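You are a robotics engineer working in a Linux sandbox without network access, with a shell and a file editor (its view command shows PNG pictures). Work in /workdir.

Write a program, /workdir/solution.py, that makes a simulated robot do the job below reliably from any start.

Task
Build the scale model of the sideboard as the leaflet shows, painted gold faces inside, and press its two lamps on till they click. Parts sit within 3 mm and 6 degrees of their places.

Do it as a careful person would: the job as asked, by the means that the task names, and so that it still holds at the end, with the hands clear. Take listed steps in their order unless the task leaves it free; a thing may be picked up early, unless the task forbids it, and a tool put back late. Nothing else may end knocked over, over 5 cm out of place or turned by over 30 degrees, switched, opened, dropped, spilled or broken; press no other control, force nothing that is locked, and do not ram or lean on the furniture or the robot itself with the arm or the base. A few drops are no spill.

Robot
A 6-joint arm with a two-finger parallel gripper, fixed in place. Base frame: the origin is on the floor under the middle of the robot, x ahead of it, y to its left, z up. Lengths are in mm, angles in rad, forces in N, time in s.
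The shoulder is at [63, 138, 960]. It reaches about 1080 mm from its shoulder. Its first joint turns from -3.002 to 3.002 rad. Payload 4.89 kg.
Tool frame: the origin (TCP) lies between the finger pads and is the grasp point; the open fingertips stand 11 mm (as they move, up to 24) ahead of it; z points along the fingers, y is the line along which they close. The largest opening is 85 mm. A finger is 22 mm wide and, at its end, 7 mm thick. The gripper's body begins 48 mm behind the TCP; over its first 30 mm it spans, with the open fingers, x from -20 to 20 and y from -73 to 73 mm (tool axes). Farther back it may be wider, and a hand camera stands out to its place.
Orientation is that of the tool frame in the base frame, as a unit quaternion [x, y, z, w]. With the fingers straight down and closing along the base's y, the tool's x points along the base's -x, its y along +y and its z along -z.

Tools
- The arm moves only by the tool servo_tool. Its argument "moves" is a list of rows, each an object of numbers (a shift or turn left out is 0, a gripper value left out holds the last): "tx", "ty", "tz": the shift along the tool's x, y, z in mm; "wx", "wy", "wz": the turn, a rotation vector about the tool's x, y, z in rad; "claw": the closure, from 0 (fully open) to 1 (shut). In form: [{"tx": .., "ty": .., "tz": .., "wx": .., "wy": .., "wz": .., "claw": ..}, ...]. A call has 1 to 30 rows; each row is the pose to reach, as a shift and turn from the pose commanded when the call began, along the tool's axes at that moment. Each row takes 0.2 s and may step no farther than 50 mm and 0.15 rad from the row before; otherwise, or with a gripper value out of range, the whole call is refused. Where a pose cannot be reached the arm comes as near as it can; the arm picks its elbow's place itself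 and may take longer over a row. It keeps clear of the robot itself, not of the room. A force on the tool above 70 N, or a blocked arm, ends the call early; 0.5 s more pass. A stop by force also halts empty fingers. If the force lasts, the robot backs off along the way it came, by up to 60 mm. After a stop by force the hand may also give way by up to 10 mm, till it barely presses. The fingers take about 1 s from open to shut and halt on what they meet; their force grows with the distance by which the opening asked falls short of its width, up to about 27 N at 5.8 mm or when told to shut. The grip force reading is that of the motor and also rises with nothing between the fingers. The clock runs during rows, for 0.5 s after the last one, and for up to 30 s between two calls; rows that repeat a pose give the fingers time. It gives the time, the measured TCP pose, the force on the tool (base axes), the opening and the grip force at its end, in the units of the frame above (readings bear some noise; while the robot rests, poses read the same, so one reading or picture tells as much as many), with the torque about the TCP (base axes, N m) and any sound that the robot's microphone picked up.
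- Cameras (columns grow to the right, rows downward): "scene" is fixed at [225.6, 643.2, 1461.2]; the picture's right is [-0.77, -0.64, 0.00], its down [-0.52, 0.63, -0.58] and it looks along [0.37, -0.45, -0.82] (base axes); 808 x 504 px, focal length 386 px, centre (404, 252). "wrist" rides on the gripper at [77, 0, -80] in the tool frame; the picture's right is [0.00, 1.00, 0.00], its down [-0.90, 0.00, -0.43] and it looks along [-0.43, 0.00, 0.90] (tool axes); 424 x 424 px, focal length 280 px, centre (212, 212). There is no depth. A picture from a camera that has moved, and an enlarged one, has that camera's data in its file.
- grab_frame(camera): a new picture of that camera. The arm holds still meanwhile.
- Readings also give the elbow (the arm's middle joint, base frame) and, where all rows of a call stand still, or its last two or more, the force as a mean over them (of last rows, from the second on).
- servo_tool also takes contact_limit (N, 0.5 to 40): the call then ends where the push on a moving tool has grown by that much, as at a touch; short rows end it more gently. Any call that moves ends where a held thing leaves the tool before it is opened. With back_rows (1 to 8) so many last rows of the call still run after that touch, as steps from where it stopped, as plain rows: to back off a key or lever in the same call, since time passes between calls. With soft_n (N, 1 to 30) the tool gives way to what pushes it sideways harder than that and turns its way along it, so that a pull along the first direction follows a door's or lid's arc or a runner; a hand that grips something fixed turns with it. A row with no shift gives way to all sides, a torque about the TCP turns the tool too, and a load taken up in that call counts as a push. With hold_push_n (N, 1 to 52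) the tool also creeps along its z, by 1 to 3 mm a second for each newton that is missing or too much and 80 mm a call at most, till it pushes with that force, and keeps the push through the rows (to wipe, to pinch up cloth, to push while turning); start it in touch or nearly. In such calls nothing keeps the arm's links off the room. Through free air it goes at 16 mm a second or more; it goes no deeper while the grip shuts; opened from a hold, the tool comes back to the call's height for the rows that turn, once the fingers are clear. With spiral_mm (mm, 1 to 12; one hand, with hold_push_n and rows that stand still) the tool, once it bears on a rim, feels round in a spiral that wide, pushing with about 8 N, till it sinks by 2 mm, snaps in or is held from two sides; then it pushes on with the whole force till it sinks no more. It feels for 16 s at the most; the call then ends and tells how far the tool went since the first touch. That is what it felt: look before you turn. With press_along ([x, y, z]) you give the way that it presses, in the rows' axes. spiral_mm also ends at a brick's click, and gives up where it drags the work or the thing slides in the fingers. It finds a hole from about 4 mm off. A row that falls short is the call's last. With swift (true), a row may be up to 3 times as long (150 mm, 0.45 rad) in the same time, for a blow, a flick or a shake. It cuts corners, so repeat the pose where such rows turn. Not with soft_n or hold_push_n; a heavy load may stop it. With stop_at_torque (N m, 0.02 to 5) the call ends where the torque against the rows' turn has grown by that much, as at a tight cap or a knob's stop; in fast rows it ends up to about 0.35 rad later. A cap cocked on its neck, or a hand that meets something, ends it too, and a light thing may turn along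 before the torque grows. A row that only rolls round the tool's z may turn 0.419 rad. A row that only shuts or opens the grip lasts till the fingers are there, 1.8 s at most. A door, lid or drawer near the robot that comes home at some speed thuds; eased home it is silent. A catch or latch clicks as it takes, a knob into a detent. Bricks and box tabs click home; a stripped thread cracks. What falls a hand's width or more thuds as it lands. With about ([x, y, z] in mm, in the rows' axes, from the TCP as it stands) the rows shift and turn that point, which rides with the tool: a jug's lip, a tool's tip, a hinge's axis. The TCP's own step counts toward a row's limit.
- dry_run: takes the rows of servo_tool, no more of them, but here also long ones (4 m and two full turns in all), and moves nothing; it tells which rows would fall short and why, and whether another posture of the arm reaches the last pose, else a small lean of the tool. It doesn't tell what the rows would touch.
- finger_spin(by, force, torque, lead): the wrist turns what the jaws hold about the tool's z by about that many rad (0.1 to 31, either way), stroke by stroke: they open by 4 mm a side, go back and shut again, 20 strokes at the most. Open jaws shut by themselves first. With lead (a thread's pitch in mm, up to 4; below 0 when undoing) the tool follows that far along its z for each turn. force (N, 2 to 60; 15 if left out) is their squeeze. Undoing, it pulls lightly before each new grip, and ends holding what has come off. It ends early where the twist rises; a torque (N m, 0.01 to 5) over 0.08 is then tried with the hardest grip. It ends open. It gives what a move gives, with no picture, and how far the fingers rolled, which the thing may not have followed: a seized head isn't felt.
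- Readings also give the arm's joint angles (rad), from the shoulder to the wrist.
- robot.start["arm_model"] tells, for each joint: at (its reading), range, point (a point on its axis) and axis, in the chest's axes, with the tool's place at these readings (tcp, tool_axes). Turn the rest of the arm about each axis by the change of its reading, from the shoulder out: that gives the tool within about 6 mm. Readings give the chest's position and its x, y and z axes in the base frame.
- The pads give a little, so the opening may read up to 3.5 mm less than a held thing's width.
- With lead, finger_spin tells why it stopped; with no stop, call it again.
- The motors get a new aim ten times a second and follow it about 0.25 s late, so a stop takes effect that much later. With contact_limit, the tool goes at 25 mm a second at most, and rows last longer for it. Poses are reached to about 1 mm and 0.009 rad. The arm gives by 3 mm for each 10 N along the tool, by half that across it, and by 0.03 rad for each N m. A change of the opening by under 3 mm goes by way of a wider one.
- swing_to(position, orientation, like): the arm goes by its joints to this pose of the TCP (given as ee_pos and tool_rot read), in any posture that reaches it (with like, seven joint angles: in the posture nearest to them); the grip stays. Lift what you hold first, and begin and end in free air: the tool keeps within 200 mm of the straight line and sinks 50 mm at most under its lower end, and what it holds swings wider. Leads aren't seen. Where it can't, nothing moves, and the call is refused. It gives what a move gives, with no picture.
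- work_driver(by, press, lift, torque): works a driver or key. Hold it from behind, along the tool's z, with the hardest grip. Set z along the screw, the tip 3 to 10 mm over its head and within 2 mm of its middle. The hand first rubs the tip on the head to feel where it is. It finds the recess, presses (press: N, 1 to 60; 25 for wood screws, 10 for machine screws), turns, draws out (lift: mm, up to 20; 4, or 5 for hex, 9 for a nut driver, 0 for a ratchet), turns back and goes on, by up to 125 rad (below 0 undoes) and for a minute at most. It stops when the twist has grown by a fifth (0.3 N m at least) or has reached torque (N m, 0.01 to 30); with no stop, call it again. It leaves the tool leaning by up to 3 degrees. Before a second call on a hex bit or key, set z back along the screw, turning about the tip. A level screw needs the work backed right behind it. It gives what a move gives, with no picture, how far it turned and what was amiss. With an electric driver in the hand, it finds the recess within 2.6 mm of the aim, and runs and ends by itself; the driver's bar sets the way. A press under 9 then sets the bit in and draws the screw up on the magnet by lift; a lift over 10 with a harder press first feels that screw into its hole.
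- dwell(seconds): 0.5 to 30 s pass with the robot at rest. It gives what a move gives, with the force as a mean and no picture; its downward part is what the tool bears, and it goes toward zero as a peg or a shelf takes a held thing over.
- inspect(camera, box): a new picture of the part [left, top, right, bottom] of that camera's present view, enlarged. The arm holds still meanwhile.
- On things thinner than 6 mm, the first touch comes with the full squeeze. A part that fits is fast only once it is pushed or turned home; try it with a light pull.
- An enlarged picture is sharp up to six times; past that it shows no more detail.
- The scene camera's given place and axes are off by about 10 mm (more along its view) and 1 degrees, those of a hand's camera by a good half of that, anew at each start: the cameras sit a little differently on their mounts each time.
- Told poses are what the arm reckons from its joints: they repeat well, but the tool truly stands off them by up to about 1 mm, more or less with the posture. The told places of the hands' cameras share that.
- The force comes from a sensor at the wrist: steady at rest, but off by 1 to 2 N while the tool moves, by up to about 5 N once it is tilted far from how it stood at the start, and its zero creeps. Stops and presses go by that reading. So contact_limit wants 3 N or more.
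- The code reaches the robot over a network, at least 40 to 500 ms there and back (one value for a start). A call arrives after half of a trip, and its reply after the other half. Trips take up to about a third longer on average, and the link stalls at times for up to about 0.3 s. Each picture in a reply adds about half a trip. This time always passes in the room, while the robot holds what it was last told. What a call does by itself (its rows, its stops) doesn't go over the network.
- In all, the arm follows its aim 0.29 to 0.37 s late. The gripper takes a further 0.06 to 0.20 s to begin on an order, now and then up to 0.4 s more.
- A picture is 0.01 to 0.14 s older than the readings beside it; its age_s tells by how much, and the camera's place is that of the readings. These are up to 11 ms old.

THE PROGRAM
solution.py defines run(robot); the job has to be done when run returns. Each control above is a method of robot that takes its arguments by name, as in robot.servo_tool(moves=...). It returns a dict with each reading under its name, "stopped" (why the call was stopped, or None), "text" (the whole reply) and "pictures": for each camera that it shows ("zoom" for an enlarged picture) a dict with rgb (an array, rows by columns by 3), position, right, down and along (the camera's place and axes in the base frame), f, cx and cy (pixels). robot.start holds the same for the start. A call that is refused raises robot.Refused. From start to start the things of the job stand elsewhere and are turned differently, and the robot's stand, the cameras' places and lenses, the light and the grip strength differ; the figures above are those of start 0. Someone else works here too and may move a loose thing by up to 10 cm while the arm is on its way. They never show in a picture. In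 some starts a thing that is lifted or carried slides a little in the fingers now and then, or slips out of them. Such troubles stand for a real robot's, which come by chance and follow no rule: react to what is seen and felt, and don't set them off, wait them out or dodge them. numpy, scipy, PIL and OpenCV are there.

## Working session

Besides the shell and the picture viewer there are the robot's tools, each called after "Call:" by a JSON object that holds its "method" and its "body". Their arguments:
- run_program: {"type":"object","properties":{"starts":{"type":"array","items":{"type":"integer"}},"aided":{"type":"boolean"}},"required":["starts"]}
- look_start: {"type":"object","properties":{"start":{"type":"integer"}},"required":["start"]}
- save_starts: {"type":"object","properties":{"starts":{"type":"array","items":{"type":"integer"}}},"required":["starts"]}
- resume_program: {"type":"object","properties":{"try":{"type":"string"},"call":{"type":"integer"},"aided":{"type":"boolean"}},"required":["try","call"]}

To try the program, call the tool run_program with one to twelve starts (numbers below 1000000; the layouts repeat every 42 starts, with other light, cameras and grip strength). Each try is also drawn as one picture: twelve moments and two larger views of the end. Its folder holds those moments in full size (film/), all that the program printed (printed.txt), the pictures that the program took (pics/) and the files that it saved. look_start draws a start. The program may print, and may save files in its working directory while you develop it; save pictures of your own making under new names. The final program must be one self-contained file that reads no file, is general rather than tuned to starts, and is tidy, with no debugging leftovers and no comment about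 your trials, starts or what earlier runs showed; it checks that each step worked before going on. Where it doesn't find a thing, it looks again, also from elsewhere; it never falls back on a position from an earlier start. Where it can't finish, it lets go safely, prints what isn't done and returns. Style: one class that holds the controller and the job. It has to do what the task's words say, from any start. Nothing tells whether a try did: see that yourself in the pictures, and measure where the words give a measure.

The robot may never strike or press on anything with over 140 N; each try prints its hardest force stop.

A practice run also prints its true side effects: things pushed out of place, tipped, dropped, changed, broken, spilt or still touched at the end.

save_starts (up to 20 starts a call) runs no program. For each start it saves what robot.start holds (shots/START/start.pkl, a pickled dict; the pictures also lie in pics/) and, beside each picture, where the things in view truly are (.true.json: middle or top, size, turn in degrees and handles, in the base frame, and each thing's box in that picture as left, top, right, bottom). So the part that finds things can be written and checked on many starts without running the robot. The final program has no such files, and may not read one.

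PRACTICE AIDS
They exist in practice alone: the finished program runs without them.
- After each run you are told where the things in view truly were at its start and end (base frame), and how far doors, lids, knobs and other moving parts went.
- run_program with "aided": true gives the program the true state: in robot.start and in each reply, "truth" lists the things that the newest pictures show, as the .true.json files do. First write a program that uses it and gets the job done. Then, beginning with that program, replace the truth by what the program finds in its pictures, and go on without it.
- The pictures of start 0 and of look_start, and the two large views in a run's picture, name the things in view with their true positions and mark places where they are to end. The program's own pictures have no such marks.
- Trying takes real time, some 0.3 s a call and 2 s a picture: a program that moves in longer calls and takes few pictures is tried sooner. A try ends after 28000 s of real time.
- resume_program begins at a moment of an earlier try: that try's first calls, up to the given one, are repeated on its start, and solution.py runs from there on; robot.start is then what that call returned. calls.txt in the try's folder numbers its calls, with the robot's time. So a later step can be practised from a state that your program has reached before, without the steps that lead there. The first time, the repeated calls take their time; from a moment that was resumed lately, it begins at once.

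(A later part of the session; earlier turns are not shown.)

```bash
cd /workdir; cat src/i_job.py; cat src/h_hands.py
```

```text
    # ------------------------------------------------------------------ the job

    def misfit(self, part, seat):
        """How far a part is from its seat: sideways and upward in mm, and turned in degrees."""
        offset = inv(self.base.pose @ seat) @ part.pose
        turns = [np.linalg.norm(to_twist(turn(Z, spin) @ offset)[3:]) for spin in SPINS.get(part.kind, (0,))]
        angle = np.arccos(min(offset[2, 2], 1)) if part.kind == "lamp" else min(turns)
        middle = apply(offset, SHAPES[part.kind][0][0][:3, 3]) - SHAPES[part.kind][0][0][:3, 3]
        return np.linalg.norm(middle[:2]), middle[2], np.degrees(angle)

    def check(self, step):
        """Tells whether a part sits in its place, the right way round: by its click, by sight or else by touch."""
        part = step.part
        part.pose = self.base.pose @ step.seat
        if part.kind == "lamp" and self.clicks > step.clicks:
            return True
        heading = apply(turn(Z, 55 * (part.kind in ("divider", "end panel"))), self.base.pose[:3, 1])
        self.go_to_see(self.middle(part), 170 + SHAPES[part.kind][0][1][0], heading, 42, part)
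        view = self.look(self.around(part, 25))
        part.pose = self.base.pose @ step.seat
        score = self.track([part], view, (0.8, 0.8, 0.6, 2, 2, 1), (1.5, 1.5, 8, 3, 3, 2))
        aside, up, angle = self.misfit(part, step.seat)
        if score < 0.3 or (part.kind == "end panel" and self.likeness(part, [view]) < 0.2):
            return False
        plain = part.kind not in ("shelf", "lamp") and score > 0.5 and aside < 2.6 and abs(up) < 2 and angle < 4.5
        return plain or self.feel_seated(part, step.seat)

    def review(self):
        """Feels whether the parts put in so far are still in place, and reopens the steps of those that are not."""
        for step in self.steps:
            if step.done and not self.feel_seated(step.part, step.seat):
                self.built = [thing for thing in self.built if thing is not step.part]
                step.done = step.part.sure = False

    def move_part(self, step):
        """Takes a step's part to its seat, or one move nearer to it."""
        part = step.part
        if self.held and self.fumbles > 1:
            return self.set_down()
        if self.held and self.hold.width < 10 and part.pose[2, 2] > 0.99:
            self.regrip()
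        x, y, z = apply(inv(self.base.pose), self.middle(part))
        step.meddled |= not self.held and abs(x) < 150 and abs(y) < 55 and z > DECK
        move = self.plan(part, step.seat)
        if move is None:
            return self.set_down() if self.held else self.drag(part, step.seat)
        hold, target = move
        step.checks = 0
        if not self.held:
            self.take(part, hold)
        self.put(part, target)

    def advance(self, step):
        """Does the next thing that a step needs."""
        if step.part is None:
            loose = [part for part in self.of_kind(step.kind) if all(part is not other.part for other in self.steps)]
            step.part = min(loose, key=lambda part: np.linalg.norm((part.pose - self.base.pose @ step.seat)[:3, 3]))
            step.clicks = self.clicks
        part = step.part
        at_seat = not self.held and not part.lost and self.misfit(part, step.seat)[0] < 15
        if at_seat and step.checks < (2 if part.sure else 1):
            part.sure = False
            part.sure = self.check(step)
            step.checks += 1
            if part.sure:
                self.built.append(part)
                step.done = True
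                if step.meddled and part.kind not in ("top", "lamp"):
                    self.review()
        elif self.held or part.sure:
            self.move_part(step)
        else:
            self.locate(part)

    def build(self):
        """Works through the leaflet; a step that goes wrong is taken up from how things then are."""
        while step := next((step for step in self.steps if not step.done), None):
            step.tries += 1
            if step.tries > 60 or step.failures > 14:
                raise Trouble(f"the {step.kind} could not be put in its place")
            try:
                self.advance(step)
            except Trouble as trouble:
                print(f"{trouble}; trying again")
                step.failures += 1
                self.fumbles += 1
                with contextlib.suppress(Trouble):
                    self.feel(shift(z=30) @ self.tool, 15)

    def withdraw(self):
        """Puts down what the hand still holds and takes the hand well clear."""
        with contextlib.suppress(Trouble):
            if self.held:
                self.set_down()
        with contextlib.suppress(Trouble):
            if self.base:
                self.go_to_see(apply(self.base.pose, [0, -60, 0]), 420, tilt=20, floor=300)

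    def run(self):
        try:
            self.survey()
            self.build()
            print("The sideboard is built.")
        except Trouble as trouble:
            print(f"Stopped: {trouble}. Not done:", ", ".join(step.kind for step in self.steps if not step.done))
        self.withdraw()


def run(robot):
    SideboardBuilder(robot).run()
    # ------------------------------------------------------------------ taking and placing

    def confirm(self, part, spread):
        """Measures a part from where the hand stands, and makes sure that it has not been moved."""
        seen_at, view = part.pose, self.shoot(self.around(part, 15))
        if self.fit([part], [view], (spread, spread, 0.05, 0.05, 0.05, 0.7 * spread)) < 0.36:
            part.pose, part.sure = seen_at, False
            raise Trouble(f"the {part.kind} is no longer where it was")

    def take(self, part, hold):
        """Goes over a part, looks whether it is still there, grips it and lifts it."""
        near = hold.approach @ shift(z=-STAND_OFF)
        part.failed_holds.append(hold)
        overs = [shift(z=z) @ part.pose @ near for z in (70, 45, 20, 0)]
        self.travel(next(pose for pose in overs if self.reach_margin(pose) >= 0), hold.opening)
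        self.confirm(part, 6)
        part.sure = False
        if self.feel(part.pose @ near, 5):
            raise Trouble(f"something is in the way to the {part.kind}")
        self.confirm(part, 2)
        goal, part.taken_from = part.pose @ hold.approach, part.pose
        self.feel(goal, 5)
        if np.linalg.norm(self.tool[:3, 3] - goal[:3, 3]) < 3.5:
            if hold.approach is not hold.pose:
                self.slide(shift(z=45) @ self.tool, 4, width=0)
            self.set_width(0)
        if abs(self.width - hold.width) > 3:
            self.let_go(hold)
            self.give_up_place(part)
            raise Trouble(f"the fingers missed the {part.kind}")
        view = self.shoot(self.around(part, 15))
        self.held, self.hold, self.fumbles = part, part.failed_holds.pop(), 0
        self.square_grasp(inv(self.tool) @ part.pose if hold.approach is hold.pose else inv(hold.pose))
        self.measure_grasp(view, 2, 0.05, 0.05)
        if any(self.feel(pose, 15) for pose in self.way_up(part)):
            self.let_go(hold)
            part.failed_holds.append(hold)
            raise Trouble(f"the {part.kind} is caught")

    def give_up_place(self, part):
        """Notes that the fingers found nothing to work on; from the second time on, the part may be anywhere."""
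        part.dead_ends.append(self.middle(part))
        part.sure, part.lost = False, len(part.dead_ends) > 1

    def way_up(self, part):
        """The tool's poses that lift the gripped part, first drawing it out from under whatever hangs over it."""
        boxes, skin = self.boxes_of(self.others(part, self.bench)), apply(part.pose, self.skin(SHAPES[part.kind], 3))
        skin, sky = skin[self.distance(skin, boxes) > 0.5], self.tool[:3, 3] + 1e6 * Z
        asides = [length * apply(turn(Z, yaw) @ frame(np.zeros(3), self.base.pose[:3, 0], Z), X)
                  for length in (8, 20, 35, 55) for yaw in range(0, 360, 45)]
        if self.hidden(sky, skin, boxes, 2.0).any():
            for aside in asides:
                if (not self.hidden(sky, skin + aside, boxes, 0.0).any()
                        and all(self.distance(skin + share * aside, boxes).min() > 0 for share in (0.25, 0.5, 0.75))):
                    return [shift(*aside + z * Z) @ self.tool for z in (1, 35)]
        return [shift(z=35) @ self.tool]

    def square_grasp(self, grasp):
        """Sets the held part's pose in the tool frame, squarely between the pads."""
        twist = to_twist(grasp @ self.hold.pose) * [1, 0, 1, 0, 1, 0]
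        if self.held.kind == "lamp":
            axis = inv(self.hold.pose)[:3, 2], grasp[:3, 2]
            twist[4] = np.arctan2(np.cross(*axis)[1], axis[0] @ axis[1])
            twist[:3] = (grasp[:3, 3] - apply(from_twist(twist * [0, 0, 0, 0, 1, 0]), inv(self.hold.pose)[:3, 3])) * [1, 0, 1]
        self.grasp = from_twist(twist) @ inv(self.hold.pose)
        self.set_tool(self.tool)

    def measure_grasp(self, view, across, down, tilt):
        """Fits the held part, which may have slid this far across and down between the pads, and tilted."""
        level = np.cross(self.tool[:3, 1], Z)
        about = frame(self.tool[:3, 3], level, np.cross(level, self.tool[:3, 1]))
        far = np.array([across, 0.3, down, 0.05, tilt, 0.05])
        score = self.track([self.held], view, np.minimum(far, [0.5, 1, 1.5, 1, 3, 1]), far, about)
        self.square_grasp(inv(self.tool) @ self.held.pose)
        self.upright_in_hand = self.tool[2, :3]
        return score

    def watch_grasp(self, slip):
        """Looks how the held part sits now. It slides downward, whichever way that was in the hand.

        A panel seen edge on shows little but how far it slid.
        """
        view = self.shoot(self.around(self.held, 15))
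        if self.held.kind in PANELS and self.hold.width < 10:
            self.measure_grasp(view, 0.05, slip, 0.05)
        else:
            across = 0.5 + slip * np.linalg.norm(self.upright_in_hand - self.tool[2, :3])
            self.measure_grasp(view, min(across, slip), slip, 1.5 * slip)

    def aim(self, pose):
        """Brings the held part to a pose as exactly as the arm can; tells whether the way was free."""
        for _ in range(3):
            if self.feel(pose @ inv(self.grasp), 5):
                return False
            self.watch_grasp(9)
            if (np.abs((inv(pose) @ self.held.pose)[:3, 3]) < [0.6, 0.6, 2]).all():
                break
        return True

    def let_go(self, hold):
        self.held = None
        self.set_width(hold.opening)
        self.feel(self.tool @ shift(z=-STAND_OFF), 12)

    def push_down(self, force, poses=None, **options):
        self.send(poses or [self.tool] * 6, hold_push_n=force, press_along=list(map(float, -self.tool[2, :3])), **options)

    def push_home(self, part, goal, hole):
        """Lowers the held part to its goal; on the rim of a hole it feels round. Tells whether it is in."""
        def height():
            return part.pose[2, 3] - goal[2, 3]

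        clicks, lamp = self.clicks, hole and part.kind == "lamp"
        self.feel(shift(z=-height() - (3 if lamp else 0.5)) @ self.tool, 6)
        if hole and self.clicks == clicks and height() > {"top": 7, "lamp": 4}.get(part.kind, 3):
            self.push_down(10, spiral_mm=3.5)
        if lamp and self.clicks == clicks:
            self.push_down(18)
            self.watch_grasp(9)
        return self.clicks > clicks or -5 < height() < (4 if lamp else 7)

    def bring_in(self, part, goal, entries, hole):
        """Takes the held part by its entries to its goal and tells whether it got there; else it backs out again."""
        if not self.aim(goal @ entries[0]):
            raise Trouble(f"something is in the way of the {part.kind}")
        way_back = [self.tool]
        for entry in entries[1:]:
            if self.feel(goal @ entry @ inv(self.grasp), 6):
                break
            way_back.insert(0, self.tool)
        else:
            aimed = not hole or len(entries) == 1 or self.aim(goal @ entries[-1])
            if aimed and self.push_home(part, goal, hole):
                return True
        for pose in way_back:
            self.feel(pose, 15)
        return False

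    def put(self, part, target):
        """Carries the held part to a target, feels it in and lets go."""
        def go_over():
            self.travel(shift(z=30) @ thing.pose @ place @ entries[0] @ inv(self.grasp))
            self.watch_grasp(14)

        thing, place, entries = target
        go_over()
        if thing is self.base and not self.follow_base(self.shoot()):
            self.find_model()
            go_over()
        hole = part.kind != "shelf" and thing is not self.bench and place[2, 2] > 0.9
        for aside in ((0, 0), (1, 0), (-1, 0), (0, -1)):
            if self.bring_in(part, thing.pose @ place @ shift(*aside), entries, hole):
                return self.let_go(self.hold)
        raise Trouble(f"the {part.kind} does not go in")

    def lower_to_bench(self):
        """Takes the held part, however it is held, to a free spot well inside the bench and lowers it till it touches."""
        part, bench = self.held, self.bench.pose[2, 3]
        boxes, cloud = self.boxes_of(self.others(part, self.bench)), self.loaded_cloud(self.hold.opening)
        drop = bench - apply(self.tool, cloud[0])[:, 2].min()
        for spot in sorted(self.bare_spots, key=lambda spot: 0.2 * np.linalg.norm(spot - self.middle(part))
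                           - min(self.depth_in_bench(spot), 60)):
            tool = shift(*(spot - self.middle(part))[:2], drop + 1) @ self.tool
            over = shift(z=35) @ tool
            if self.reach_margin(tool, over) > 0 and self.clearance(tool, cloud, boxes) > 25:
                self.travel(over)
                return self.feel(shift(z=-8) @ tool, 5)
        raise Trouble(f"there is no room to put the {part.kind} down")

    def set_down(self):
        self.lower_to_bench()
        self.let_go(self.hold)

    def regrip(self):
        """Stands a pinched panel on the bench, lets it settle between the loosened pads and grips it anew."""
        self.lower_to_bench()
        self.grasp = inv(self.hold.pose)
        self.set_width(11)
        self.feel(shift(z=self.bench.pose[2, 3] + TAB - self.held.pose[2, 3]) @ self.tool, 6)
        self.set_width(0)
        self.measure_grasp(self.shoot(self.around(self.held, 15)), 12, 0.05, 0.05)
        self.feel(shift(z=35) @ self.tool, 15)

    # ------------------------------------------------------------------ working with the fingertips

    def fingertips_on(self, part, aside, way):
        """The tool pose with the shut fingertips on a part, aside from its middle, and room to go along a way."""
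        skin = apply(part.pose, self.skin(SHAPES[part.kind], 3))
        point = self.middle(part) + aside
        point[2] = skin[np.linalg.norm(skin[:, :2] - point[:2], axis=1) < 13, 2].max()
        boxes, cloud = self.boxes_of(self.others(part)), self.hand_cloud(0)
        pads = np.concatenate([corners_of(*pad) for pad in hand_boxes(0)[:2]])
        for lean, yaw, roll in itertools.product((0, 15, 28, 40, 50), range(0, 360, 15), range(0, 360, 90)):
            tool = frame(np.zeros(3), apply(turn(Z, yaw), self.outward(point)), -Z) @ turn(Y, lean) @ turn(Z, roll)
            tips = apply(tool, pads)
            tool = shift(*point - tips[tips[:, 2] < tips[:, 2].min() + 0.1].mean(0)) @ tool
            tools = [tool, shift(z=40) @ tool, shift(*way) @ tool]
            if self.reach_margin(*tools) > 0 and all(self.clearance(probe, cloud, boxes) > 2 for probe in tools):
                return tool
        return None

    def touch(self, tool):
        """Lowers the shut fingertips to a pose and a little past it; returns how far above it they came to rest."""
        self.travel(shift(z=40) @ tool, 0)
        self.feel(shift(z=-6) @ tool, 4)
        return self.tool[2, 3] - tool[2, 3]

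    def feel_seated(self, part, seat):
        """Feels at both ends whether a part stands as high as it does in its seat, and presses what stands proud."""
        part.pose, lamp = self.base.pose @ seat, part.kind == "lamp"
        for share in (0,) if lamp else (-0.5, 0.5):
            tool = self.fingertips_on(part, share * SHAPES[part.kind][0][1][0] * part.pose[:3, 0], np.zeros(3))
            if tool is None:
                continue
            proud = self.touch(tool)
            if -2.5 < proud < 8 and (lamp or proud > 1.5):
                self.push_down(35 if lamp else 10)
                proud = self.touch(tool)
            self.feel(shift(z=30) @ self.tool, 15)
            if abs(proud) > 2.5:
                return False
        return True

    def free_ways(self, part):
        """The shifts by which a part can slide over the bench, first those that end roomy, near and in easy reach."""
        boxes = self.boxes_of(self.others(part, self.bench))
        skin = apply(part.pose, self.skin(SHAPES[part.kind], 5)) + 2.5 * Z
        tightest, ways = min(self.distance(skin, boxes).min(), 1) - 1, []
        for heading in (apply(turn(Z, yaw), X) for yaw in range(0, 360, 15)):
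            ways += itertools.takewhile(
                lambda way: self.distance(skin + way, boxes).min() > tightest
                and self.depth_in_bench(self.middle(part) + way) > -10,
                (length * heading for length in range(15, 181, 15)))
        return sorted(ways, key=lambda way: 0.12 * np.linalg.norm(way) - self.distance(skin + way, boxes).mean()
                      + 0.3 * max(0, np.linalg.norm((self.middle(part) + way - SHOULDER)[:2]) - 830))

    def drag(self, part, seat):
        """Slides a part that cannot be gripped where it lies, under the fingertips, towards where it can be."""
        def helps(way):
            with self.imagined(part, shift(*way) @ part.pose):
                return self.plan(part, seat) is not None

        ways, part.sure = self.free_ways(part)[:60:3], False
        for way in itertools.chain(filter(helps, ways), ways):
            stroke = unit(way) * min(np.linalg.norm(way), 45)
            if (tool := self.fingertips_on(part, -stroke / 5, stroke)) is not None:
                break
        else:
            self.give_up_place(part)
            raise Trouble(f"the fingers cannot get at the {part.kind}")
        if abs(self.touch(tool)) > 4:
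            self.give_up_place(part)
            raise Trouble(f"the {part.kind} does not lie as it seemed to")
        self.push_down(6)
        self.push_down(6, self.between(self.tool, shift(*stroke) @ self.tool, 3))
        part.pose = shift(*0.6 * stroke) @ part.pose
        self.feel(shift(z=30) @ self.tool, 15)

    def depth_in_bench(self, point):
        """How far a point lies inside the part of the bench that is known to be well away from its edge."""
        safe = np.array(self.bare_spots + [thing.pose[:3, 3] for thing in self.of_kind("base", *RACKS)])[:, :2]
        return cv2.pointPolygonTest(cv2.convexHull(safe.astype(np.float32)), tuple(map(float, point[:2])), True)
```

```bash
cd /workdir; cat src/f_find.py; cat src/g_plan.py
```

```text
    # ------------------------------------------------------------------ finding a part again

    def study(self, part):
        """Looks closely from two sides at where a part is thought to be; tells whether it is there."""
        views, target, half_length = [], self.middle(part), SHAPES[part.kind][0][1][0]
        tilt = 45 if part.kind in PANELS and abs(part.pose[2, 1]) < 0.5 else 25
        for swing in (-50, 50):
            self.go_to_see(target, 170 + half_length, apply(turn(Z, swing), self.base.pose[:3, 1]), tilt, part)
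            views.append(self.without_known_edges(self.look(self.around(part, 25)), part))
        slid = [part.pose @ shift(share * half_length) for share in (-0.45, -0.3, -0.15, 0.15, 0.3, 0.45)]
        self.identify(part, views, ANY_WAY, 2 * self.lookalikes(part.kind, part.pose) + slid * (part.kind != "lamp"))
        rays = [unit(self.middle(part) - self.eye(view)[:3, 3]) for view in views] + [part.pose[:3, 0]]
        nearby = [part.pose] + [shift(*length * ray) @ part.pose for ray in rays for length in (-11, -5, 5, 11)]
        part.sure = self.identify(part, views, (4, 4, 4, 4, 4, 4), nearby) > 0.36
        if part.kind == "shelf" and part.pose[2, 2] < 0:
            part.pose = part.pose @ shift(z=5) @ turn(X, 180)
        if part.kind == "lamp" and abs(part.pose[2, 2]) < 0.9:
            part.pose = frame(part.pose[:3, 3], Z, part.pose[:3, 2])
        return part.sure

    def without_known_edges(self, view, part):
        """Damps a view's edges where the hand or things other than the part explain them."""
        known = np.zeros(self.edge_maps(view, 0).shape, np.uint8)
        for thing in self.others(part, self.bench):
            with self.imagined(part, shift(z=-1000)):
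                _, pixels, normals = self.seen_edges(view, thing)
            columns, rows = np.round(pixels).astype(int).T
            for neighbour in (-1, 0, 1):
                known[rows, columns, (self.direction_bin(normals) + neighbour) % 12] = 1
        known = cv2.dilate(known, np.ones((5, 5))) | self.cover(view, self.hand_in_view(view))[..., None]
        view.edges = {0: np.where(known, view.edges[0] // 4, view.edges[0])}
        return view

    def settled_poses(self, part, place, count=60000):
        """Random turns and places of a part's middle at which it rests on the known things: on end, or tumbled."""
        cell, origin = 2.0, place[:2] - 320
        relief = np.full((320, 320), self.bench.pose[2, 3], np.float32)
        tops = list(itertools.starmap(corners_of, self.boxes_of(self.others(part, self.bench))))
        for corners in sorted(tops, key=lambda corners: corners[:, 2].max()):
            cells = ((corners[:, :2] - origin) / cell).astype(np.int32)
            cv2.fillConvexPoly(relief, cv2.convexHull(cells), corners[:, 2].max())
        centre, half = SHAPES[part.kind][0][0][:3, 3], SHAPES[part.kind][0][1]
        points = np.vstack([self.random.permutation(self.skin(SHAPES[part.kind], 10))[:50] - centre,
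                            corners_of(np.eye(4), half)]).astype(np.float32)
        ways = np.repeat([[0, 0, 1, 1], [1, 1, 0, 0], [1, 1, 1, 1]], [count // 8, count // 8, 3 * count // 4], axis=0)
        turns = Rotation.from_quat(self.random.normal(size=(count, 4)) * ways).as_matrix()
        tipping = ways.min(1, keepdims=True) * [1, 1, 0]
        places = place[:2] + self.random.uniform(-150, 150, (count, 2))
        cells, heights = ((places - origin) / cell).astype(np.float32), np.full(count, np.inf)
        for scatter in np.geomspace(0.8, 0.02, 24):
            tried = Rotation.from_rotvec(self.random.normal(0, scatter, (count, 3)) * tipping).as_matrix() @ turns
            x, y, z = (tried[:, axis].astype(np.float32) @ points.T for axis in range(3))
            rest = (relief[(y / cell + cells[:, 1:]).astype(int), (x / cell + cells[:, :1]).astype(int)] - z).max(1)
            lower = rest < heights
            turns[lower], heights[lower] = tried[lower], rest[lower]
        return turns, np.column_stack([places, heights])

    def edge_guesses(self, part, views, place, count=24):
        """The resting poses round a place whose edges lie best on those in the views."""
        turns, middles = self.settled_poses(part, place)
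        centre = SHAPES[part.kind][0][0][:3, 3]
        points, directions = (rows[::len(rows) // 48] for rows in outline(part.kind))
        edges, paints = np.zeros((2, len(turns)))
        for view in views:
            eye, maps = self.eye(view), np.sqrt(self.edge_maps(view, 2.8), dtype=np.float32)
            ranges = self.range_map(view, self.boxes_of(self.others(part)) + self.hand_in_view(view))
            if part.kind == "lamp":
                turns[:, :, 1] = unit(np.cross(turns[:, :, 2], eye[:3, 3] - middles))
                turns[:, :, 0] = np.cross(turns[:, :, 1], turns[:, :, 2])

            def sight(point):
                """Where each pose puts a point in the picture, and whether it shows there."""
                world = turns @ (point - centre) + middles
                pixels = self.project(view, eye, world)
                index = tuple(np.clip(np.round(pixels), 0, len(view.rgb) - 1).astype(int).T[::-1])
                return pixels, index, np.linalg.norm(world - eye[:3, 3], axis=1) < ranges[index] + 3

            for point, direction in zip(points, directions):
                pixels, index, shown = sight(point)
                normals = (sight(point + direction)[0] - pixels)[:, ::-1] * [-1, 1]
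                edges += shown * maps[(*index, self.direction_bin(normals))]
            for paint, normal, marks in PAINTS[part.kind]:
                picture = self.paint_map(view, paint)
                facing = np.clip(2 * (turns @ normal * unit(eye[:3, 3] - middles)).sum(1), 0, 1)
                paints += facing * sum(shown * picture[index] for _, index, shown in map(sight, marks[::3]))
        scores = edges * (0.4 + 0.6 * np.sqrt(paints / max(paints.max(), 1)))
        scores[middles[:, 2] > self.bench.pose[2, 3] + 140 + centre[2]] = 0
        guesses = []
        for _ in range(count):
            best = np.argmax(scores)
            guesses.append(frame(middles[best], turns[best, :, 0], turns[best, :, 2]) @ shift(*-centre))
            alike = np.abs(turns[:, :, 2] @ turns[best, :, 2]) > 0.95
            scores[alike & (np.linalg.norm(middles - middles[best], axis=1) < 10)] = 0
        return guesses

    def rummage(self, part, place):
        """Looks from four sides for a part that lies any old how round a place; tells whether it showed."""
        views, place = [], np.r_[place[:2], self.bench.pose[2, 3] + 20]
        part.lost, floor = True, 240 if part.kind == "lamp" else 190
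        for swing, tilt in ((-65, 24), (0, -12), (65, 24), (0, 35)):
            with contextlib.suppress(Trouble):
                self.go_to_see(place, floor + 110, apply(turn(Z, swing), self.outward(place)), tilt, floor=floor)
                views.append(self.without_known_edges(self.shoot(), part))
        if not views:
            return False
        coloured = self.boxes_of(self.others(part, self.bench, self.base)) + self.boxes_of([self.base])[:1]
        for view in views:
            view.novelty = 1 - np.float32(0.5) * self.cover(view, coloured)
        guesses = self.edge_guesses(part, views, place) + self.patch_guesses(part, views, self.grid_round(place, 200, 4))
        guesses += [part.taken_from] + [self.base.pose @ step.seat for step in self.steps if step.part is part]
        guesses = [pose for _, best in self.rank(part, views, ANY_WAY, guesses)[:6]
                   for pose in self.lookalikes(part.kind, best)]
        part.lost = self.identify(part, views, ANY_WAY, guesses) < 0.18
        return not part.lost

    def locate(self, part):
        """Finds a part: where it was last seen, then round there, then all over the bench."""
        last = self.middle(part)
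        if not part.lost and self.study(part):
            return
        places = [apply(self.base.pose, [x, y, 0]) for x in (-360, -120, 120, 360) for y in (-80, 150)]
        for place in [last] + sorted(places, key=lambda place: np.linalg.norm(place - last)):
            if self.rummage(part, place) and self.study(part):
                return
        part.pose, part.lost, part.dead_ends = shift(*last), True, []
        raise Trouble(f"the {part.kind} is not to be found")

    def sight_base(self, view):
        """How well a view bears out the base, and the twist by which the base seems to have moved."""
        before = self.base.pose
        score = self.track([self.base], view, UNMOVED, (6, 6, 0.05, 0.01, 0.01, 2))
        move, self.base.pose = to_twist(inv(before) @ self.base.pose), before
        return score, move

    def move_model(self, twist):
        motion = self.base.pose @ from_twist(twist) @ inv(self.base.pose)
        for thing in self.built:
            thing.pose = motion @ thing.pose

    def follow_base(self, view):
        """Lets a sight of the base draw the model's pose a little towards it; tells whether it seems unmoved."""
        if len(self.seen_edges(view, self.base)[0]) < 60:
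            return True
        score, move = self.sight_base(view)
        steady = np.linalg.norm(move[:2]) < 1.6 and abs(move[5]) < 0.012
        if steady and score > 0.58:
            self.move_model(move / 2)
        return steady and score > 0.35

    def find_model(self):
        """Takes a good look at the whole model, which may have been moved, and finds it again."""
        self.go_to_see(self.middle(self.base), 330, self.base.pose[:3, 1], 20, floor=200)
        wide = self.shoot()
        if self.sight_base(wide)[0] < 0.5:
            self.track(self.built, wide, UNMOVED, (110, 110, 0.05, 0.01, 0.01, 30), tries=24000)
        score, move = self.sight_base(self.shoot(self.around(self.base, 10)))
        if score < 0.25:
            raise Trouble("the model is not where it was")
        self.move_model(move)

    def look(self, points):
        """A picture of these points, by which the model's pose is also kept up to date."""
        view = self.shoot(points)
        if not self.follow_base(view):
            self.find_model()
        return view

    # ------------------------------------------------------------------ planning a move

    def room(self, part, pose, hold, entries=()):
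        """The least room for the hand that grips a part at this pose, opens there and comes by these entries."""
        tool = pose @ (hold.pose if entries else hold.approach)
        opened = [tool @ shift(z=-STAND_OFF * share) for share in (1, 0.6, 0.3, 0)]
        shut = [tool, shift(z=35) @ tool] + [pose @ entry @ hold.pose for entry in entries]
        for width in (hold.width, hold.opening):
            points, margins = self.hand_cloud(width)
            if (apply(tool, points)[:, 2] - margins).min() < self.bench.pose[2, 3] + 0.5:
                return -np.inf
        if self.reach_margin(*opened, *shut) < 0:
            return -np.inf
        boxes, least = self.boxes_of(self.others(part, self.bench)), np.inf
        if part.kind == "top" and pose[2, 3] > self.bench.pose[2, 3] + DECK + PANEL_HEIGHT - 4:
            shut = shut[1:]
        for tools, width in ((opened, hold.opening), (shut, hold.width)):
            for probe in tools:
                least = min(least, self.clearance(probe, self.hand_cloud(width), boxes))
                if least < 0.5:
                    return -np.inf
        return least

    def usable_holds(self, part):
        """The holds that can take a part from where it is, each with the room that it has."""
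        rooms = [(hold, self.room(part, part.pose, hold)) for hold in holds(part.kind)
                 if (part.pose @ hold.approach)[2, 2] < -0.45]
        return [(hold, room) for hold, room in rooms if room > 0]

    def best_move(self, part, usable, targets):
        """The best pair of a hold and a target, each target being (thing, pose from that thing, entries)."""
        best, best_worth = None, -np.inf
        for (hold, room), target in itertools.product(usable, targets):
            thing, place, entries = target
            pose = thing.pose @ place
            tool = pose @ hold.pose
            cost = hold.cost + 2 * sum(failed is hold for failed in part.failed_holds)
            if min(room, 6) - cost <= best_worth or tool[2, 2] > -0.3:
                continue
            cost += 6 * max(0, 0.3 - self.reach_margin(part.pose @ hold.approach, tool))
            cost += 0.3 * abs(self.joints_for(tool)[5])
            if min(room, 6) - cost > best_worth:
                worth = min(room, 6, self.room(part, pose, hold, entries)) - cost
                if worth > best_worth:
                    best, best_worth = (hold, target), worth
        return best

    def stands(self, part):
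        """The free slots in which a panel can be stood upright."""
        free = [(rack, slot) for rack, slot in self.slots if part.kind in RACK_SLOTS[rack.kind][0]
                and all(np.linalg.norm(other.pose[:3, 3] - slot[:3, 3]) > 25 for other in self.others(part, rack))]
        return [(rack, inv(rack.pose) @ slot @ turn(Z, spin), [shift(z=TAB + 5)])
                for rack, slot in free for spin in (0, 180)]

    def perches(self, part):
        return [(self.base, perch, [inv(perch) @ shift(z=12) @ perch]) for perch in PERCHES if part.kind == "back panel"]

    def rests(self, part):
        """Places on the bare bench where a part can be laid down, the roomiest and nearest first."""
        places, skin = np.array(self.bare_spots), self.skin(SHAPES[part.kind], 6)
        boxes = self.boxes_of(self.others(part, self.bench))
        stretch = np.abs(np.linalg.norm((places - SHOULDER)[:, :2], axis=1) - 600)
        costs = (0.1 * np.linalg.norm(places - self.middle(part), axis=1) + 0.3 * np.maximum(stretch - 120, 0)
                 - self.distance(places + 10 * Z, boxes, 90.0))
        spins = (0, 45, 90, 135) if part.kind == "lamp" else (0,)
        sides = [turn(X, tilt) @ turn(Z, spin) for tilt in RESTING_TILTS.get(part.kind, (0,)) for spin in spins]
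        for spot, yaw, side in itertools.product(places[np.argsort(costs)[:90:6]], range(0, 360, 30), sides):
            rest = side @ inv(SHAPES[part.kind][0][0])
            pose = shift(*spot - apply(rest, skin)[:, 2].min() * Z) @ turn(Z, yaw) @ rest
            if self.distance(apply(pose, skin), boxes).min() > 20:
                yield self.bench, inv(self.bench.pose) @ pose, [inv(pose) @ shift(z=12) @ pose]

    @staticmethod
    @contextlib.contextmanager
    def imagined(part, pose):
        """Lets a part be at another pose for a while."""
        real, part.pose = part.pose, pose
        try:
            yield
        finally:
            part.pose = real

    def next_move(self, part, seat, usable):
        """The hold and the target that take a part to its seat, or else upright into a rack or onto a perch."""
        seats = [(self.base, seat @ turn(Z, spin), ENTRIES[part.kind]) for spin in SPINS.get(part.kind, (0,))]
        steady = [(hold, room) for hold, room in usable if hold.approach is hold.pose]
        return (self.best_move(part, steady, seats) or self.best_move(part, usable, self.stands(part))
                or self.best_move(part, usable, self.perches(part)))

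    def plan(self, part, seat):
        """The next move for a part; if need be, first to a place on the bench from which there is one."""
        usable = [(self.hold, 6)] if self.held else self.usable_holds(part)
        move = self.next_move(part, seat, usable)
        if move or not usable:
            return move
        moves = filter(None, (self.best_move(part, usable, [target]) for target in self.rests(part)))
        for hold, target in itertools.islice(moves, 60):
            with self.imagined(part, self.bench.pose @ target[1]):
                if self.next_move(part, seat, self.usable_holds(part)):
                    return hold, target
        return None
```

```bash
cd /workdir; cat src/a_model.py; cat dev/off.py; cat dev/t10.py
```

```text
"""Builds the scale model of the sideboard from its kit, in the leaflet's order.

Poses are 4 x 4 matrices in the robot's base frame; lengths are in mm. Every thing is a
few boxes. The same boxes serve to find it in the pictures and to keep the hand clear of it.
"""
import contextlib
import functools
import itertools
from types import SimpleNamespace

import cv2
import numpy as np
from scipy.ndimage import gaussian_filter1d
from scipy.optimize import least_squares
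from scipy.spatial.transform import Rotation

X, Y, Z = np.eye(3)


def unit(v):
    return v / np.linalg.norm(v, axis=-1, keepdims=True)


def shift(x=0.0, y=0.0, z=0.0):
    pose = np.eye(4)
    pose[:3, 3] = x, y, z
    return pose


def turn(axis, degrees):
    pose = np.eye(4)
    pose[:3, :3] = Rotation.from_rotvec(np.radians(degrees) * axis).as_matrix()
    return pose


def frame(origin, x, z):
    """The pose with this origin and z axis whose x axis is nearest to x."""
    z = unit(z)
    x = unit(x - z * (x @ z))
    return np.vstack([np.column_stack([x, np.cross(z, x), z, origin]), [0, 0, 0, 1]])


def from_twist(twist):
    """The pose of a shift (mm) and a rotation vector (rad)."""
    pose = shift(*twist[:3])
    pose[:3, :3] = Rotation.from_rotvec(twist[3:]).as_matrix()
    return pose


def to_twist(pose):
    return np.r_[pose[:3, 3], Rotation.from_matrix(pose[:3, :3]).as_rotvec()]


def inv(pose):
    return np.linalg.inv(pose)


def apply(pose, points):
    return np.asarray(points, float) @ pose[:3, :3].T + pose[:3, 3]


def box(xs, ys, zs, pose=np.eye(4)):
    """A box as (pose of its middle, half sizes). A single number stands for -n to n."""
    low, high = np.array([sorted((-s, s) if np.isscalar(s) else s) for s in (xs, ys, zs)], float).T
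    return pose @ shift(*(low + high) / 2), (high - low) / 2


def drum(radius, zs):
    """An upright cylinder made of boxes."""
    return [box(0.98 * radius, 0.26 * radius, zs, turn(Z, a)) for a in range(0, 180, 30)]


def panel(width, tab):
    """A panel standing on its shoulder, tab below, gold face to +y."""
    return [box(width / 2, 2.5, (0, PANEL_HEIGHT)), box(tab / 2, 2.5, (-TAB, 0))]


def polygon(corners):
    corners = np.array(corners, float)
    return list(zip(corners, np.roll(corners, -1, 0)))


def rectangle(x, y, half_x, half_y, z):
    return polygon([(x + i * half_x, y + j * half_y, z) for i, j in ((-1, -1), (1, -1), (1, 1), (-1, 1))])


def circle(radius, z, x=0.0, sides=36):
    return polygon([(x + radius * np.cos(a), radius * np.sin(a), z) for a in np.arange(sides) * 2 * np.pi / sides])


def flanks(*profile):
    """The two sides of a round thing with these radii and heights, as seen from its x axis."""
    return [line for side in (1, -1) for line in polygon([(0, side * radius, z) for radius, z in profile])[:-1]]


def corners_of(pose, half):
    return apply(pose, half * np.array(list(itertools.product((-1, 1), repeat=3))))


def edges_of(boxes):
    pairs = [(i, i + bit) for i in range(8) for bit in (1, 2, 4) if not i & bit]
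    return [(corners[i], corners[j]) for corners in itertools.starmap(corners_of, boxes) for i, j in pairs]


# ---- the kit
BENCH_HEIGHT = 740.0
DECK, PANEL_HEIGHT, TAB, LEDGE, RACK = 52.0, 62.0, 10.0, 26.0, 16.0
END_X, SIDE_Y, PEG_X, DOOR_XS = 125.4, 27.4, 92.0, (-96.3, -32.1, 32.1, 96.3)
LIP, PEG, SHADE, SHADE_TOP = 9.0, 7.0, 22.0, 88.0
DOORS = ("left door", "right door")
PANELS = ("divider", "end panel", "back panel") + DOORS
RACKS = ("door rack", "shelf board", "end rack", "back rack")
LEAFLET_LEAN = turn(X, -29.5)
SHAPES = {
    "base": [box(131.5, 33.5, (DECK - 12, DECK)), box(150, 55, (0, 15)), box(105, 25, (15, DECK - 12))],
    "divider": panel(49, 34) + [box(21, 7.5, (LEDGE - 5, LEDGE))],
    "end panel": panel(49, 34) + [box(21, (2.5, 7.5), (LEDGE - 5, LEDGE))],
    "back panel": panel(256, 200),
    "left door": panel(63, 48) + [box((16, 27), (-4.5, -2.5), (55, 58.7))],
    "right door": panel(63, 48) + [box((-27, -16), (-4.5, -2.5), (55, 58.7))],
    "shelf": [box(59.5, 22.5, (0, 5))],
    "top": [box(129, 30, (0, 5)), box(122, 24, (-LIP, 0))]
           + [box((x - 2.3, x + 2.3), 2.3, (5, 5 + PEG)) for x in (-PEG_X, PEG_X)],
    "lamp": drum(SHADE, (60, SHADE_TOP)) + drum(10, (0, 10)) + [box(3.5, 3.5, (10, 60))],
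    "door rack": [box(105, 59.5, (0, RACK))],
    "end rack": [box(84.5, 35, (0, RACK))],
    "back rack": [box(134, 18, (0, RACK))],
    "shelf board": [box(89, 64.5, (0, 6)), box((-56, -34), 45, (6, 15)), box((34, 56), 45, (6, 15))],
    "leaflet": [box(210, (0, 2), (0, 303), LEAFLET_LEAN), box(210, (105, 185), (0, 180))],
    "bench": [box(2000, 2000, (-100, 0))],
}
LINES = {kind: edges_of(boxes) for kind, boxes in SHAPES.items()} | {
    "base": rectangle(0, 0, 150, 55, 15) + rectangle(0, 0, 131.5, 33.5, DECK)
            + rectangle(-62.75, 0, 59.15, 23.6, DECK + 0.3) + rectangle(62.75, 0, 59.15, 23.6, DECK + 0.3),
    "shelf board": edges_of(SHAPES["shelf board"][:1]),
    "leaflet": polygon(apply(LEAFLET_LEAN, [(-210, 0, 0), (210, 0, 0), (210, 0, 303), (-210, 0, 303)])),
    "top": edges_of(SHAPES["top"][:2])
           + [line for x in (-PEG_X, PEG_X) for line in circle(1.25, 5 + PEG, x, 24) + circle(2.5, 5, x, 16)],
    "lamp": circle(SHADE, SHADE_TOP) + circle(SHADE, 60) + circle(10, 0)
            + flanks((SHADE, 60), (SHADE, SHADE_TOP)) + flanks((10, 0), (10.3, 10), (5.2, 27), (5.2, 32), (8, 54)),
}
# What each rack holds (None is an empty slot), and its slots' places and turns.
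RACK_SLOTS = {"door rack": (2 * DOORS, [(33, -40, 0), (-65, -40, 0), (-33, 40, 0), (65, 40, 0)]),
              "end rack": (("end panel", "end panel", None), [(-62.5, 0, 90), (0, 0, 90), (62.5, 0, 90)]),
              "back rack": (("back panel",), [(0, 0, 0)])}


def spots(xs, ys, zs):
    return np.array(list(itertools.product(*(np.atleast_1d(s) for s in (xs, ys, zs)))), float)


def faces(width, outside):
    xs, zs = np.linspace(-0.35, 0.35, 5) * width, (8, 14, 34, 42, 48)
    return [("gold", Y, spots(xs, 2.5, zs)), (outside, -Y, spots(xs, -2.5, zs))]


def lying(width, *paints):
    """How a panel shows from above when it lies on one face or the other."""
    return [(paint, width, PANEL_HEIGHT, 10, turn(X, side) @ shift(0, -np.sign(side) * 2.5, -PANEL_HEIGHT / 2))
            for paint, side in zip(paints, (90, -90))]


# The paints on each thing: which way each faces, and spots that show it.
PAINTS = {
    "divider": faces(49, "gold") + [("wood", side * Y, spots((-10, -5, 0, 5, 10), side * 2.5, (-4, -6))) for side in (1, -1)],
    "end panel": faces(49, "green"),
    "back panel": faces(256, "green"),
    "left door": faces(63, "green") + [("warm", -Y, spots((18, 20, 21.5, 23, 25), -4.5, 57))],
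    "right door": faces(63, "green") + [("warm", -Y, spots((-18, -20, -21.5, -23, -25), -4.5, 57))],
    "shelf": [("gold", side * Z, spots(np.linspace(-50, 50, 7), (-15, 0, 15), 2.5 + 2.5 * side)) for side in (1, -1)],
    "top": [("sheen", Z, spots(np.linspace(-120, 120, 9), (-20, 20), 5)),
            ("warm", -Z, spots(np.linspace(-110, 110, 9), (-15, 15), -LIP))],
    "lamp": [("linen", side * Z, spots((-12, 0, 12), (-12, 12), 74 + 14 * side)) for side in (1, -1)]
            + [("linen", side, SHADE * side + spots(0, 0, (66, 74, 82))) for side in (X, Y, -X, -Y)],
}
# How each thing shows from above: a patch's paint, length, breadth and height, and the thing's pose from it.
PATCHES = {
    "base": [("warm on green", 244, 47, DECK, shift(z=-DECK))],
    "door rack": [("coloured", 210, 119, RACK, shift(z=-RACK))],
    "end rack": [("coloured", 169, 70, RACK, shift(z=-RACK))],
    "back rack": [("coloured", 268, 50, RACK, shift(0, -7, -RACK))],
    "shelf board": [("coloured", 178, 129, 6, shift(z=-6))],
    "shelf": [("gold", 119, 45, 20, shift(z=-5))],
    "top": [("sheen", 258, 60, LIP + 5, shift(z=-5))],
    "lamp": [("cream", 39, 39, SHADE_TOP, shift(z=-SHADE_TOP))],
    "divider": lying(49, "gold"),
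    "end panel": lying(49, "gold", "sheen"),
    "back panel": lying(256, "gold", "sheen"),
    "left door": lying(63, "gold", "sheen"),
    "right door": lying(63, "gold", "sheen"),
}
# The leaflet's steps: each part and its place on the base, whose front is to -y.
STEPS = [("divider", shift(0, 0, DECK) @ turn(Z, 90))]
STEPS += [("end panel", shift(side * END_X, 0, DECK) @ turn(Z, side * 90)) for side in (-1, 1)]
STEPS += [("shelf", shift(side * END_X / 2, 0, DECK + LEDGE)) for side in (-1, 1)]
STEPS += [("back panel", shift(0, SIDE_Y, DECK) @ turn(Z, 180))]
STEPS += [(kind, shift(x, -SIDE_Y, DECK)) for first, kind in enumerate(DOORS) for x in DOOR_XS[first::2]]
STEPS += [("top", shift(0, 0, DECK + PANEL_HEIGHT))]
STEPS += [("lamp", shift(x, 0, DECK + PANEL_HEIGHT + 5.5)) for x in (PEG_X, -PEG_X)]
# The way by which a part comes in, as poses from its place; the first is where the hand takes aim.
FROM_OUTSIDE = [shift(0, -8, TAB + 6), shift(0, -0.4, TAB + 6)]
ENTRIES = {"divider": [shift(z=TAB + 5)], "end panel": [shift(z=TAB + 5)], "back panel": FROM_OUTSIDE,
           "left door": FROM_OUTSIDE, "right door": FROM_OUTSIDE, "top": [shift(z=LIP + 5)], "lamp": [shift(z=PEG + 4)],
           "shelf": [shift(z=z) @ turn(Y, tilt) for z, tilt in ((60, 18), (23, 18), (16.5, 12), (10, 6), (4, 0))]}
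# The turns about its upright axis that leave a part as it was.
SPINS = {"divider": (0, 180), "shelf": (0, 180), "top": (0, 180), "lamp": tuple(range(0, 360, 45))}
# How far (degrees) a part is tipped from upright in each way that it rests on the bench; a ledge props a panel up.
RESTING_TILTS = {kind: (90, -90) for kind in PANELS} | {"divider": (98, -98), "end panel": (90, -98), "lamp": (0, 78.6)}
# The back panel lying on the model with its top edge over the front, where a finger can get under it.
PERCHES = [shift(0, 16, DECK + PANEL_HEIGHT + 2.5) @ turn(X, 90) @ turn(Z, spin) for spin in (0, 180)]
# How far off a rough guess of a part's pose may be: three shifts (mm) and three turns (degrees).
ANY_WAY = (10, 10, 9, 10, 7, 10)
# The same for the model, as long as nothing has moved it.
UNMOVED = (0.6, 0.6, 0.05, 0.01, 0.01, 0.3)


@functools.cache
def outline(kind):
    """Points along the edges that pictures show of a thing, and the edges' directions there."""
    starts, ends = np.array(LINES[kind]).transpose(1, 0, 2)
    lengths = np.linalg.norm(ends - starts, axis=1)
    counts = np.maximum(np.ceil(lengths * 400 / lengths.sum()), np.clip(lengths // 1.6, 1, 3)).astype(int)
    index = np.repeat(np.arange(len(counts)), counts)
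    along = np.concatenate([(np.arange(count) + 0.5) / count for count in counts])
    return starts[index] + along[:, None] * (ends - starts)[index], unit(ends - starts)[index]


# ---- the robot
SHOULDER = np.array([60.0, 0.0, 960.0])
UPPER_ARM, FOREARM, SIDE_OFFSET, WRIST_OFFSET, HAND_LENGTH = 425.0, 392.0, 127.0, 100.0, 242.0
JOINT_LOW = np.array([-2.8, -1.0, 0.3, -0.6, 0.68, -2.95])
JOINT_HIGH = np.array([2.8, 1.7, 2.65, 4.3, 2.46, 2.95])
OPEN, STAND_OFF = 85.3, 42.0
CAMERA_MOUNT = frame([77.0, 0.0, -79.5], Y, np.array([-0.4303, 0.0, 0.9027]))


def finger_tip(width):
    """How far the fingertips stand ahead of the TCP at this opening."""
    return np.sqrt(57.5 ** 2 - (width / 2 - 5.7) ** 2) - 33.0


def hand_boxes(width):
    """The hand in the tool frame: first the two pads and their backs, then the rest."""
    h, tip = width / 2, finger_tip(width)
    pairs = [(11, (h, h + 7.5), (tip - 38, tip)),
             (7, (h + 7.5, h + 14), (tip - 42, tip - 6.5)),
             (13.5, (h, h + 33), (tip - 60, tip - 39)),
             (19.5, (min(h + 2, 10), max(h + 34, 58)), (-70, tip - 58)),
             (13.5, (10, 72), (-95, -62))]
    boxes = [box(x, (side * y[0], side * y[1]), z) for x, y, z in pairs for side in (-1, 1)]
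    return boxes + [box(20, 43, (-105, -48)), box(36, 36, (-200, -100)), box((-56, -32), 14, (-124, -83)),
                    box((36, 72), 8, (-128, -104)), box((63, 104), 18, (-124, -78))]


@functools.cache
def holds(kind):
    """The ways to grip a part, the cheapest first.

    Each has the part's width there, the tool's pose in the part's frame while it holds the part and
    while it comes to it, and the opening that it comes with.
    """
    def hold(width, pose, cost):
        return SimpleNamespace(width=width, pose=pose, approach=pose, opening=width + 12, cost=cost)

    def by_middle(width, point, across, lean, short=0):
        """The pads' middle is on the point, or stops this far short of it."""
        pose = frame(point, np.cross(across, -Z), -Z) @ turn(Y, lean)
        return hold(width, pose @ shift(z=11 - finger_tip(width) - short), abs(lean) / 8 + short / 2)

    def by_corner(width, point, across, along, lean, inward, cost):
        """The fingertips reach inward as far as the point."""
        pose = frame(point, np.cross(across, along), along) @ turn(Y, lean)
        aside = -11 * np.sign(round(pose[:3, 0] @ inward, 6))
        return hold(width, pose @ shift(aside, 0, -finger_tip(width)), cost)

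    ways, signs, pinch = [], (1, -1), (PANEL_HEIGHT - 11) * Z
    if kind == "back panel":
        ways += [by_middle(5, pinch - side * 30 * X, side * Y, lean) for side in signs for lean in (27, 20)]
        for side, skew in itertools.product(signs, (35, -35)):
            scoop = by_middle(5, pinch, side * Y, 0)
            scoop.approach = shift(z=52) @ turn(X, skew) @ shift(z=-52) @ scoop.pose
            scoop.opening, scoop.cost = 34, 12
            ways.append(scoop)
    elif kind in PANELS:
        ways += [by_middle(5, pinch, side * Y, lean) for side in signs for lean in (0, 9, -9, 18, -18, 27, -27)]
        for side, way, lean, height, past in itertools.product(
                signs, signs, (38, 44, 50, 57, 65, 78, 90, 105, 120, 140), (36, 48, 24), (2.5, 0.8, -0.8)):
            inward, cost = side * way * Y, 6 + abs(height - 36) / 10 - 0.7 * past
            ways.append(by_corner(2 * SHAPES[kind][0][1][0], (2.5 + past) * inward + height * Z, side * X, -Z,
                                  way * lean, inward, cost))
    if kind in PANELS:
        for side, face, lean, (tilt, past) in itertools.product(
                signs, signs, (0, 15, -15, 35, -35, 55, -55), ((0, 5), (0, 2), (0, -0.8), (8, 3.5))):
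            point = (2.5 + past) * face * Y + (PANEL_HEIGHT - TAB) / 2 * Z
            across, inward = apply(turn(X, face * tilt), [side * Z, face * Y])
            cost = 7 + abs(lean) / 15 - past / 2 + tilt / 3
            ways.append(by_corner(PANEL_HEIGHT + TAB, point, across, inward, lean, inward, cost))
    if kind == "shelf":
        ways += [by_corner(45, [x, 0, -past], side * Y, -Z, lean, -Z, abs(lean) / 8 + abs(x) / 10 - 1.5 * past)
                 for side in signs for lean in (0, 12, -12, 22, -22) for x in (0, 20, -20) for past in (6.5, 3, -0.8)]
    if kind == "top":
        ways += [by_corner(60, [-side * x, 0, -past], side * Y, -Z, 0, -Z, abs(x - 32) / 16 - 1.5 * past)
                 for side in signs for x in (32, 0, 60) for past in (5, -0.8)]
    if kind == "lamp":
        ways += [by_middle(2 * SHADE, (SHADE_TOP - 14) * Z, apply(turn(Z, spin), Y), side * lean, short)
                 for spin in range(0, 360, 15) for side in signs
                 for lean, short in ((0, 0), (12, 0), (25, 0), (45, 5), (60, 5), (80, 5), (100, 5), (125, 12), (140, 12))]
    return sorted(ways, key=lambda way: way.cost)


class Trouble(Exception):
    """A step did not work out."""

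import sys,pickle,numpy as np,cv2
sys.path.insert(0,'/workdir/dev')
from prog import *
np.set_printoptions(precision=1,suppress=True,linewidth=170)
def tw(T): t=to_twist(T); t[3:]=np.degrees(t[3:]); return t
_c={}
def load(run):
    if run not in _c: _c.clear(); _c[run]=pickle.load(open(f'/workdir/runs/{run}/log.pkl','rb'))
    return _c[run]
def view(run,n):
    l=[l for l in load(run)['log'] if l['n']==n][0]; v=SimpleNamespace(**vars(l['view'])); v.rgb=v.rgb.astype(np.float32); v.novelty=1.0; return v
def at(run,n):
    d=load(run); l=[l for l in d['log'] if l['n']==n][0]; st=l['state']
    b=SideboardBuilder(SimpleNamespace(start=d['start'])); b.things=[]
    for k,p,s in st['things']: b.add(k,p).sure=s
    b.bench=b.things[0]; b.base=b.things[1] if len(b.things)>1 else None; b.mount_error=st['mount']; b.white=st['white']; b.tool=st['tool']; b.grasp=st['grasp']; b.hold=st.get('hold'); b.width=l['view'].width
    b.held=b.things[st['held'][0]] if st['held'] else None; b.built=[b.things[i] for i in st['built']]; b.slots=[(b.of_kind(k)[0],s) for k,s in st['slots']]; b.bare_spots=st['bare']
    for t,q in zip(b.things,st.get('lost',[])): t.lost=q
    for q,(i,dn) in zip(b.steps,st.get('steps',[])): q.part=b.things[i[0]] if i else None; q.done=dn
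    if st.get('hold_i'): b.hold=holds(b.held.kind)[st['hold_i'][0]]
    b.truth=l.get('truth')
    return b,view(run,n)
def ov(b,view,things,label='',S=2):
    im=cv2.resize(np.clip(view.rgb[...,::-1],0,255).astype(np.uint8),None,fx=S,fy=S,interpolation=cv2.INTER_CUBIC)
    for t in things:
        if t.kind=='bench': continue
        _,px,_=b.seen_edges(view,t)
        for x,y in (px+0.5)*S-0.5: cv2.circle(im,(int(x*16),int(y*16)),14,(255,0,255) if t is things[0] else (255,255,0),-1,cv2.LINE_AA,4)
    cv2.putText(im,label,(4,24),cv2.FONT_HERSHEY_SIMPLEX,0.8,(0,255,255),2,cv2.LINE_AA); return im
# replays every logged rummage offline
import sys,re,glob,time; sys.path.insert(0,'/workdir/dev')
from off import *
NAME={'divider':'divider','end panel':'end panel','back panel':'long','left door':'left-hand','right door':'right-hand','shelf':'shelf','top':'top','lamp':'lamp'}
MID={'divider':(0,0,26),'end panel':(0,2.5,26),'back panel':(0,0,26),'left door':(0,-1,26),'right door':(0,-1,26),'shelf':(0,0,2.5),'top':(0,0,1.5),'lamp':(0,0,44.5)}
def terr(b,p):
    c=apply(p.pose,MID[p.kind]); ts=[t for t in b.truth if NAME[p.kind] in t['name']]
    if not ts: return 'not in view'
    t=min(ts,key=lambda t:np.linalg.norm(np.array(t['centre'])-c))
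    return f"err {np.linalg.norm(np.array(t['centre'])-c):.1f} tilt {t.get('tilt')}/{np.degrees(np.arccos(min(1,p.pose[2,2]))):.0f}"
def events(pats):
    for pat in pats:
        for d in sorted(glob.glob(f'/workdir/runs/{pat}')):
            for m in re.finditer(r'rummage v(\d+) ([a-z ]+) (True|False) ([\d.]+)',open(d+'/detail.txt').read()): yield d.split('/')[-1],int(m[1]),m[2],m[4]
def redo(run,n,kind):
    b,v=at(run,n); p=[t for t in b.of_kind(kind) if t.lost][-1]; vs=[view(run,k) for k in (n-2,n-1,n)]
    eye=b.eye(vs[1]); ray=(eye@turn(X,8))[:3,2]; place=eye[:3,3]+ray*(760-eye[2,3])/ray[2]
    it=iter(vs+vs[:1]); b.go_to_see=lambda *a,**k:None; b.shoot=lambda *a:next(it)
    _i=b.identify; sc=[]
    def ident(*a): sc.append(_i(*a)); return sc[-1]
    b.identify=ident; b.rummage(p,place); return b,p,vs,sc
if __name__=='__main__':
    for run,n,kind,old in events(sys.argv[1:]):
        t=time.time(); b,p,vs,sc=redo(run,n,kind)
        print(run,n,kind,'old',old,'new %.2f'%sc[-1],'lk %.2f pl %.2f'%(b.likeness(p,vs),b.plausibility(p,vs)),terr(b,p),'%.0fs'%(time.time()-t),flush=True)
```

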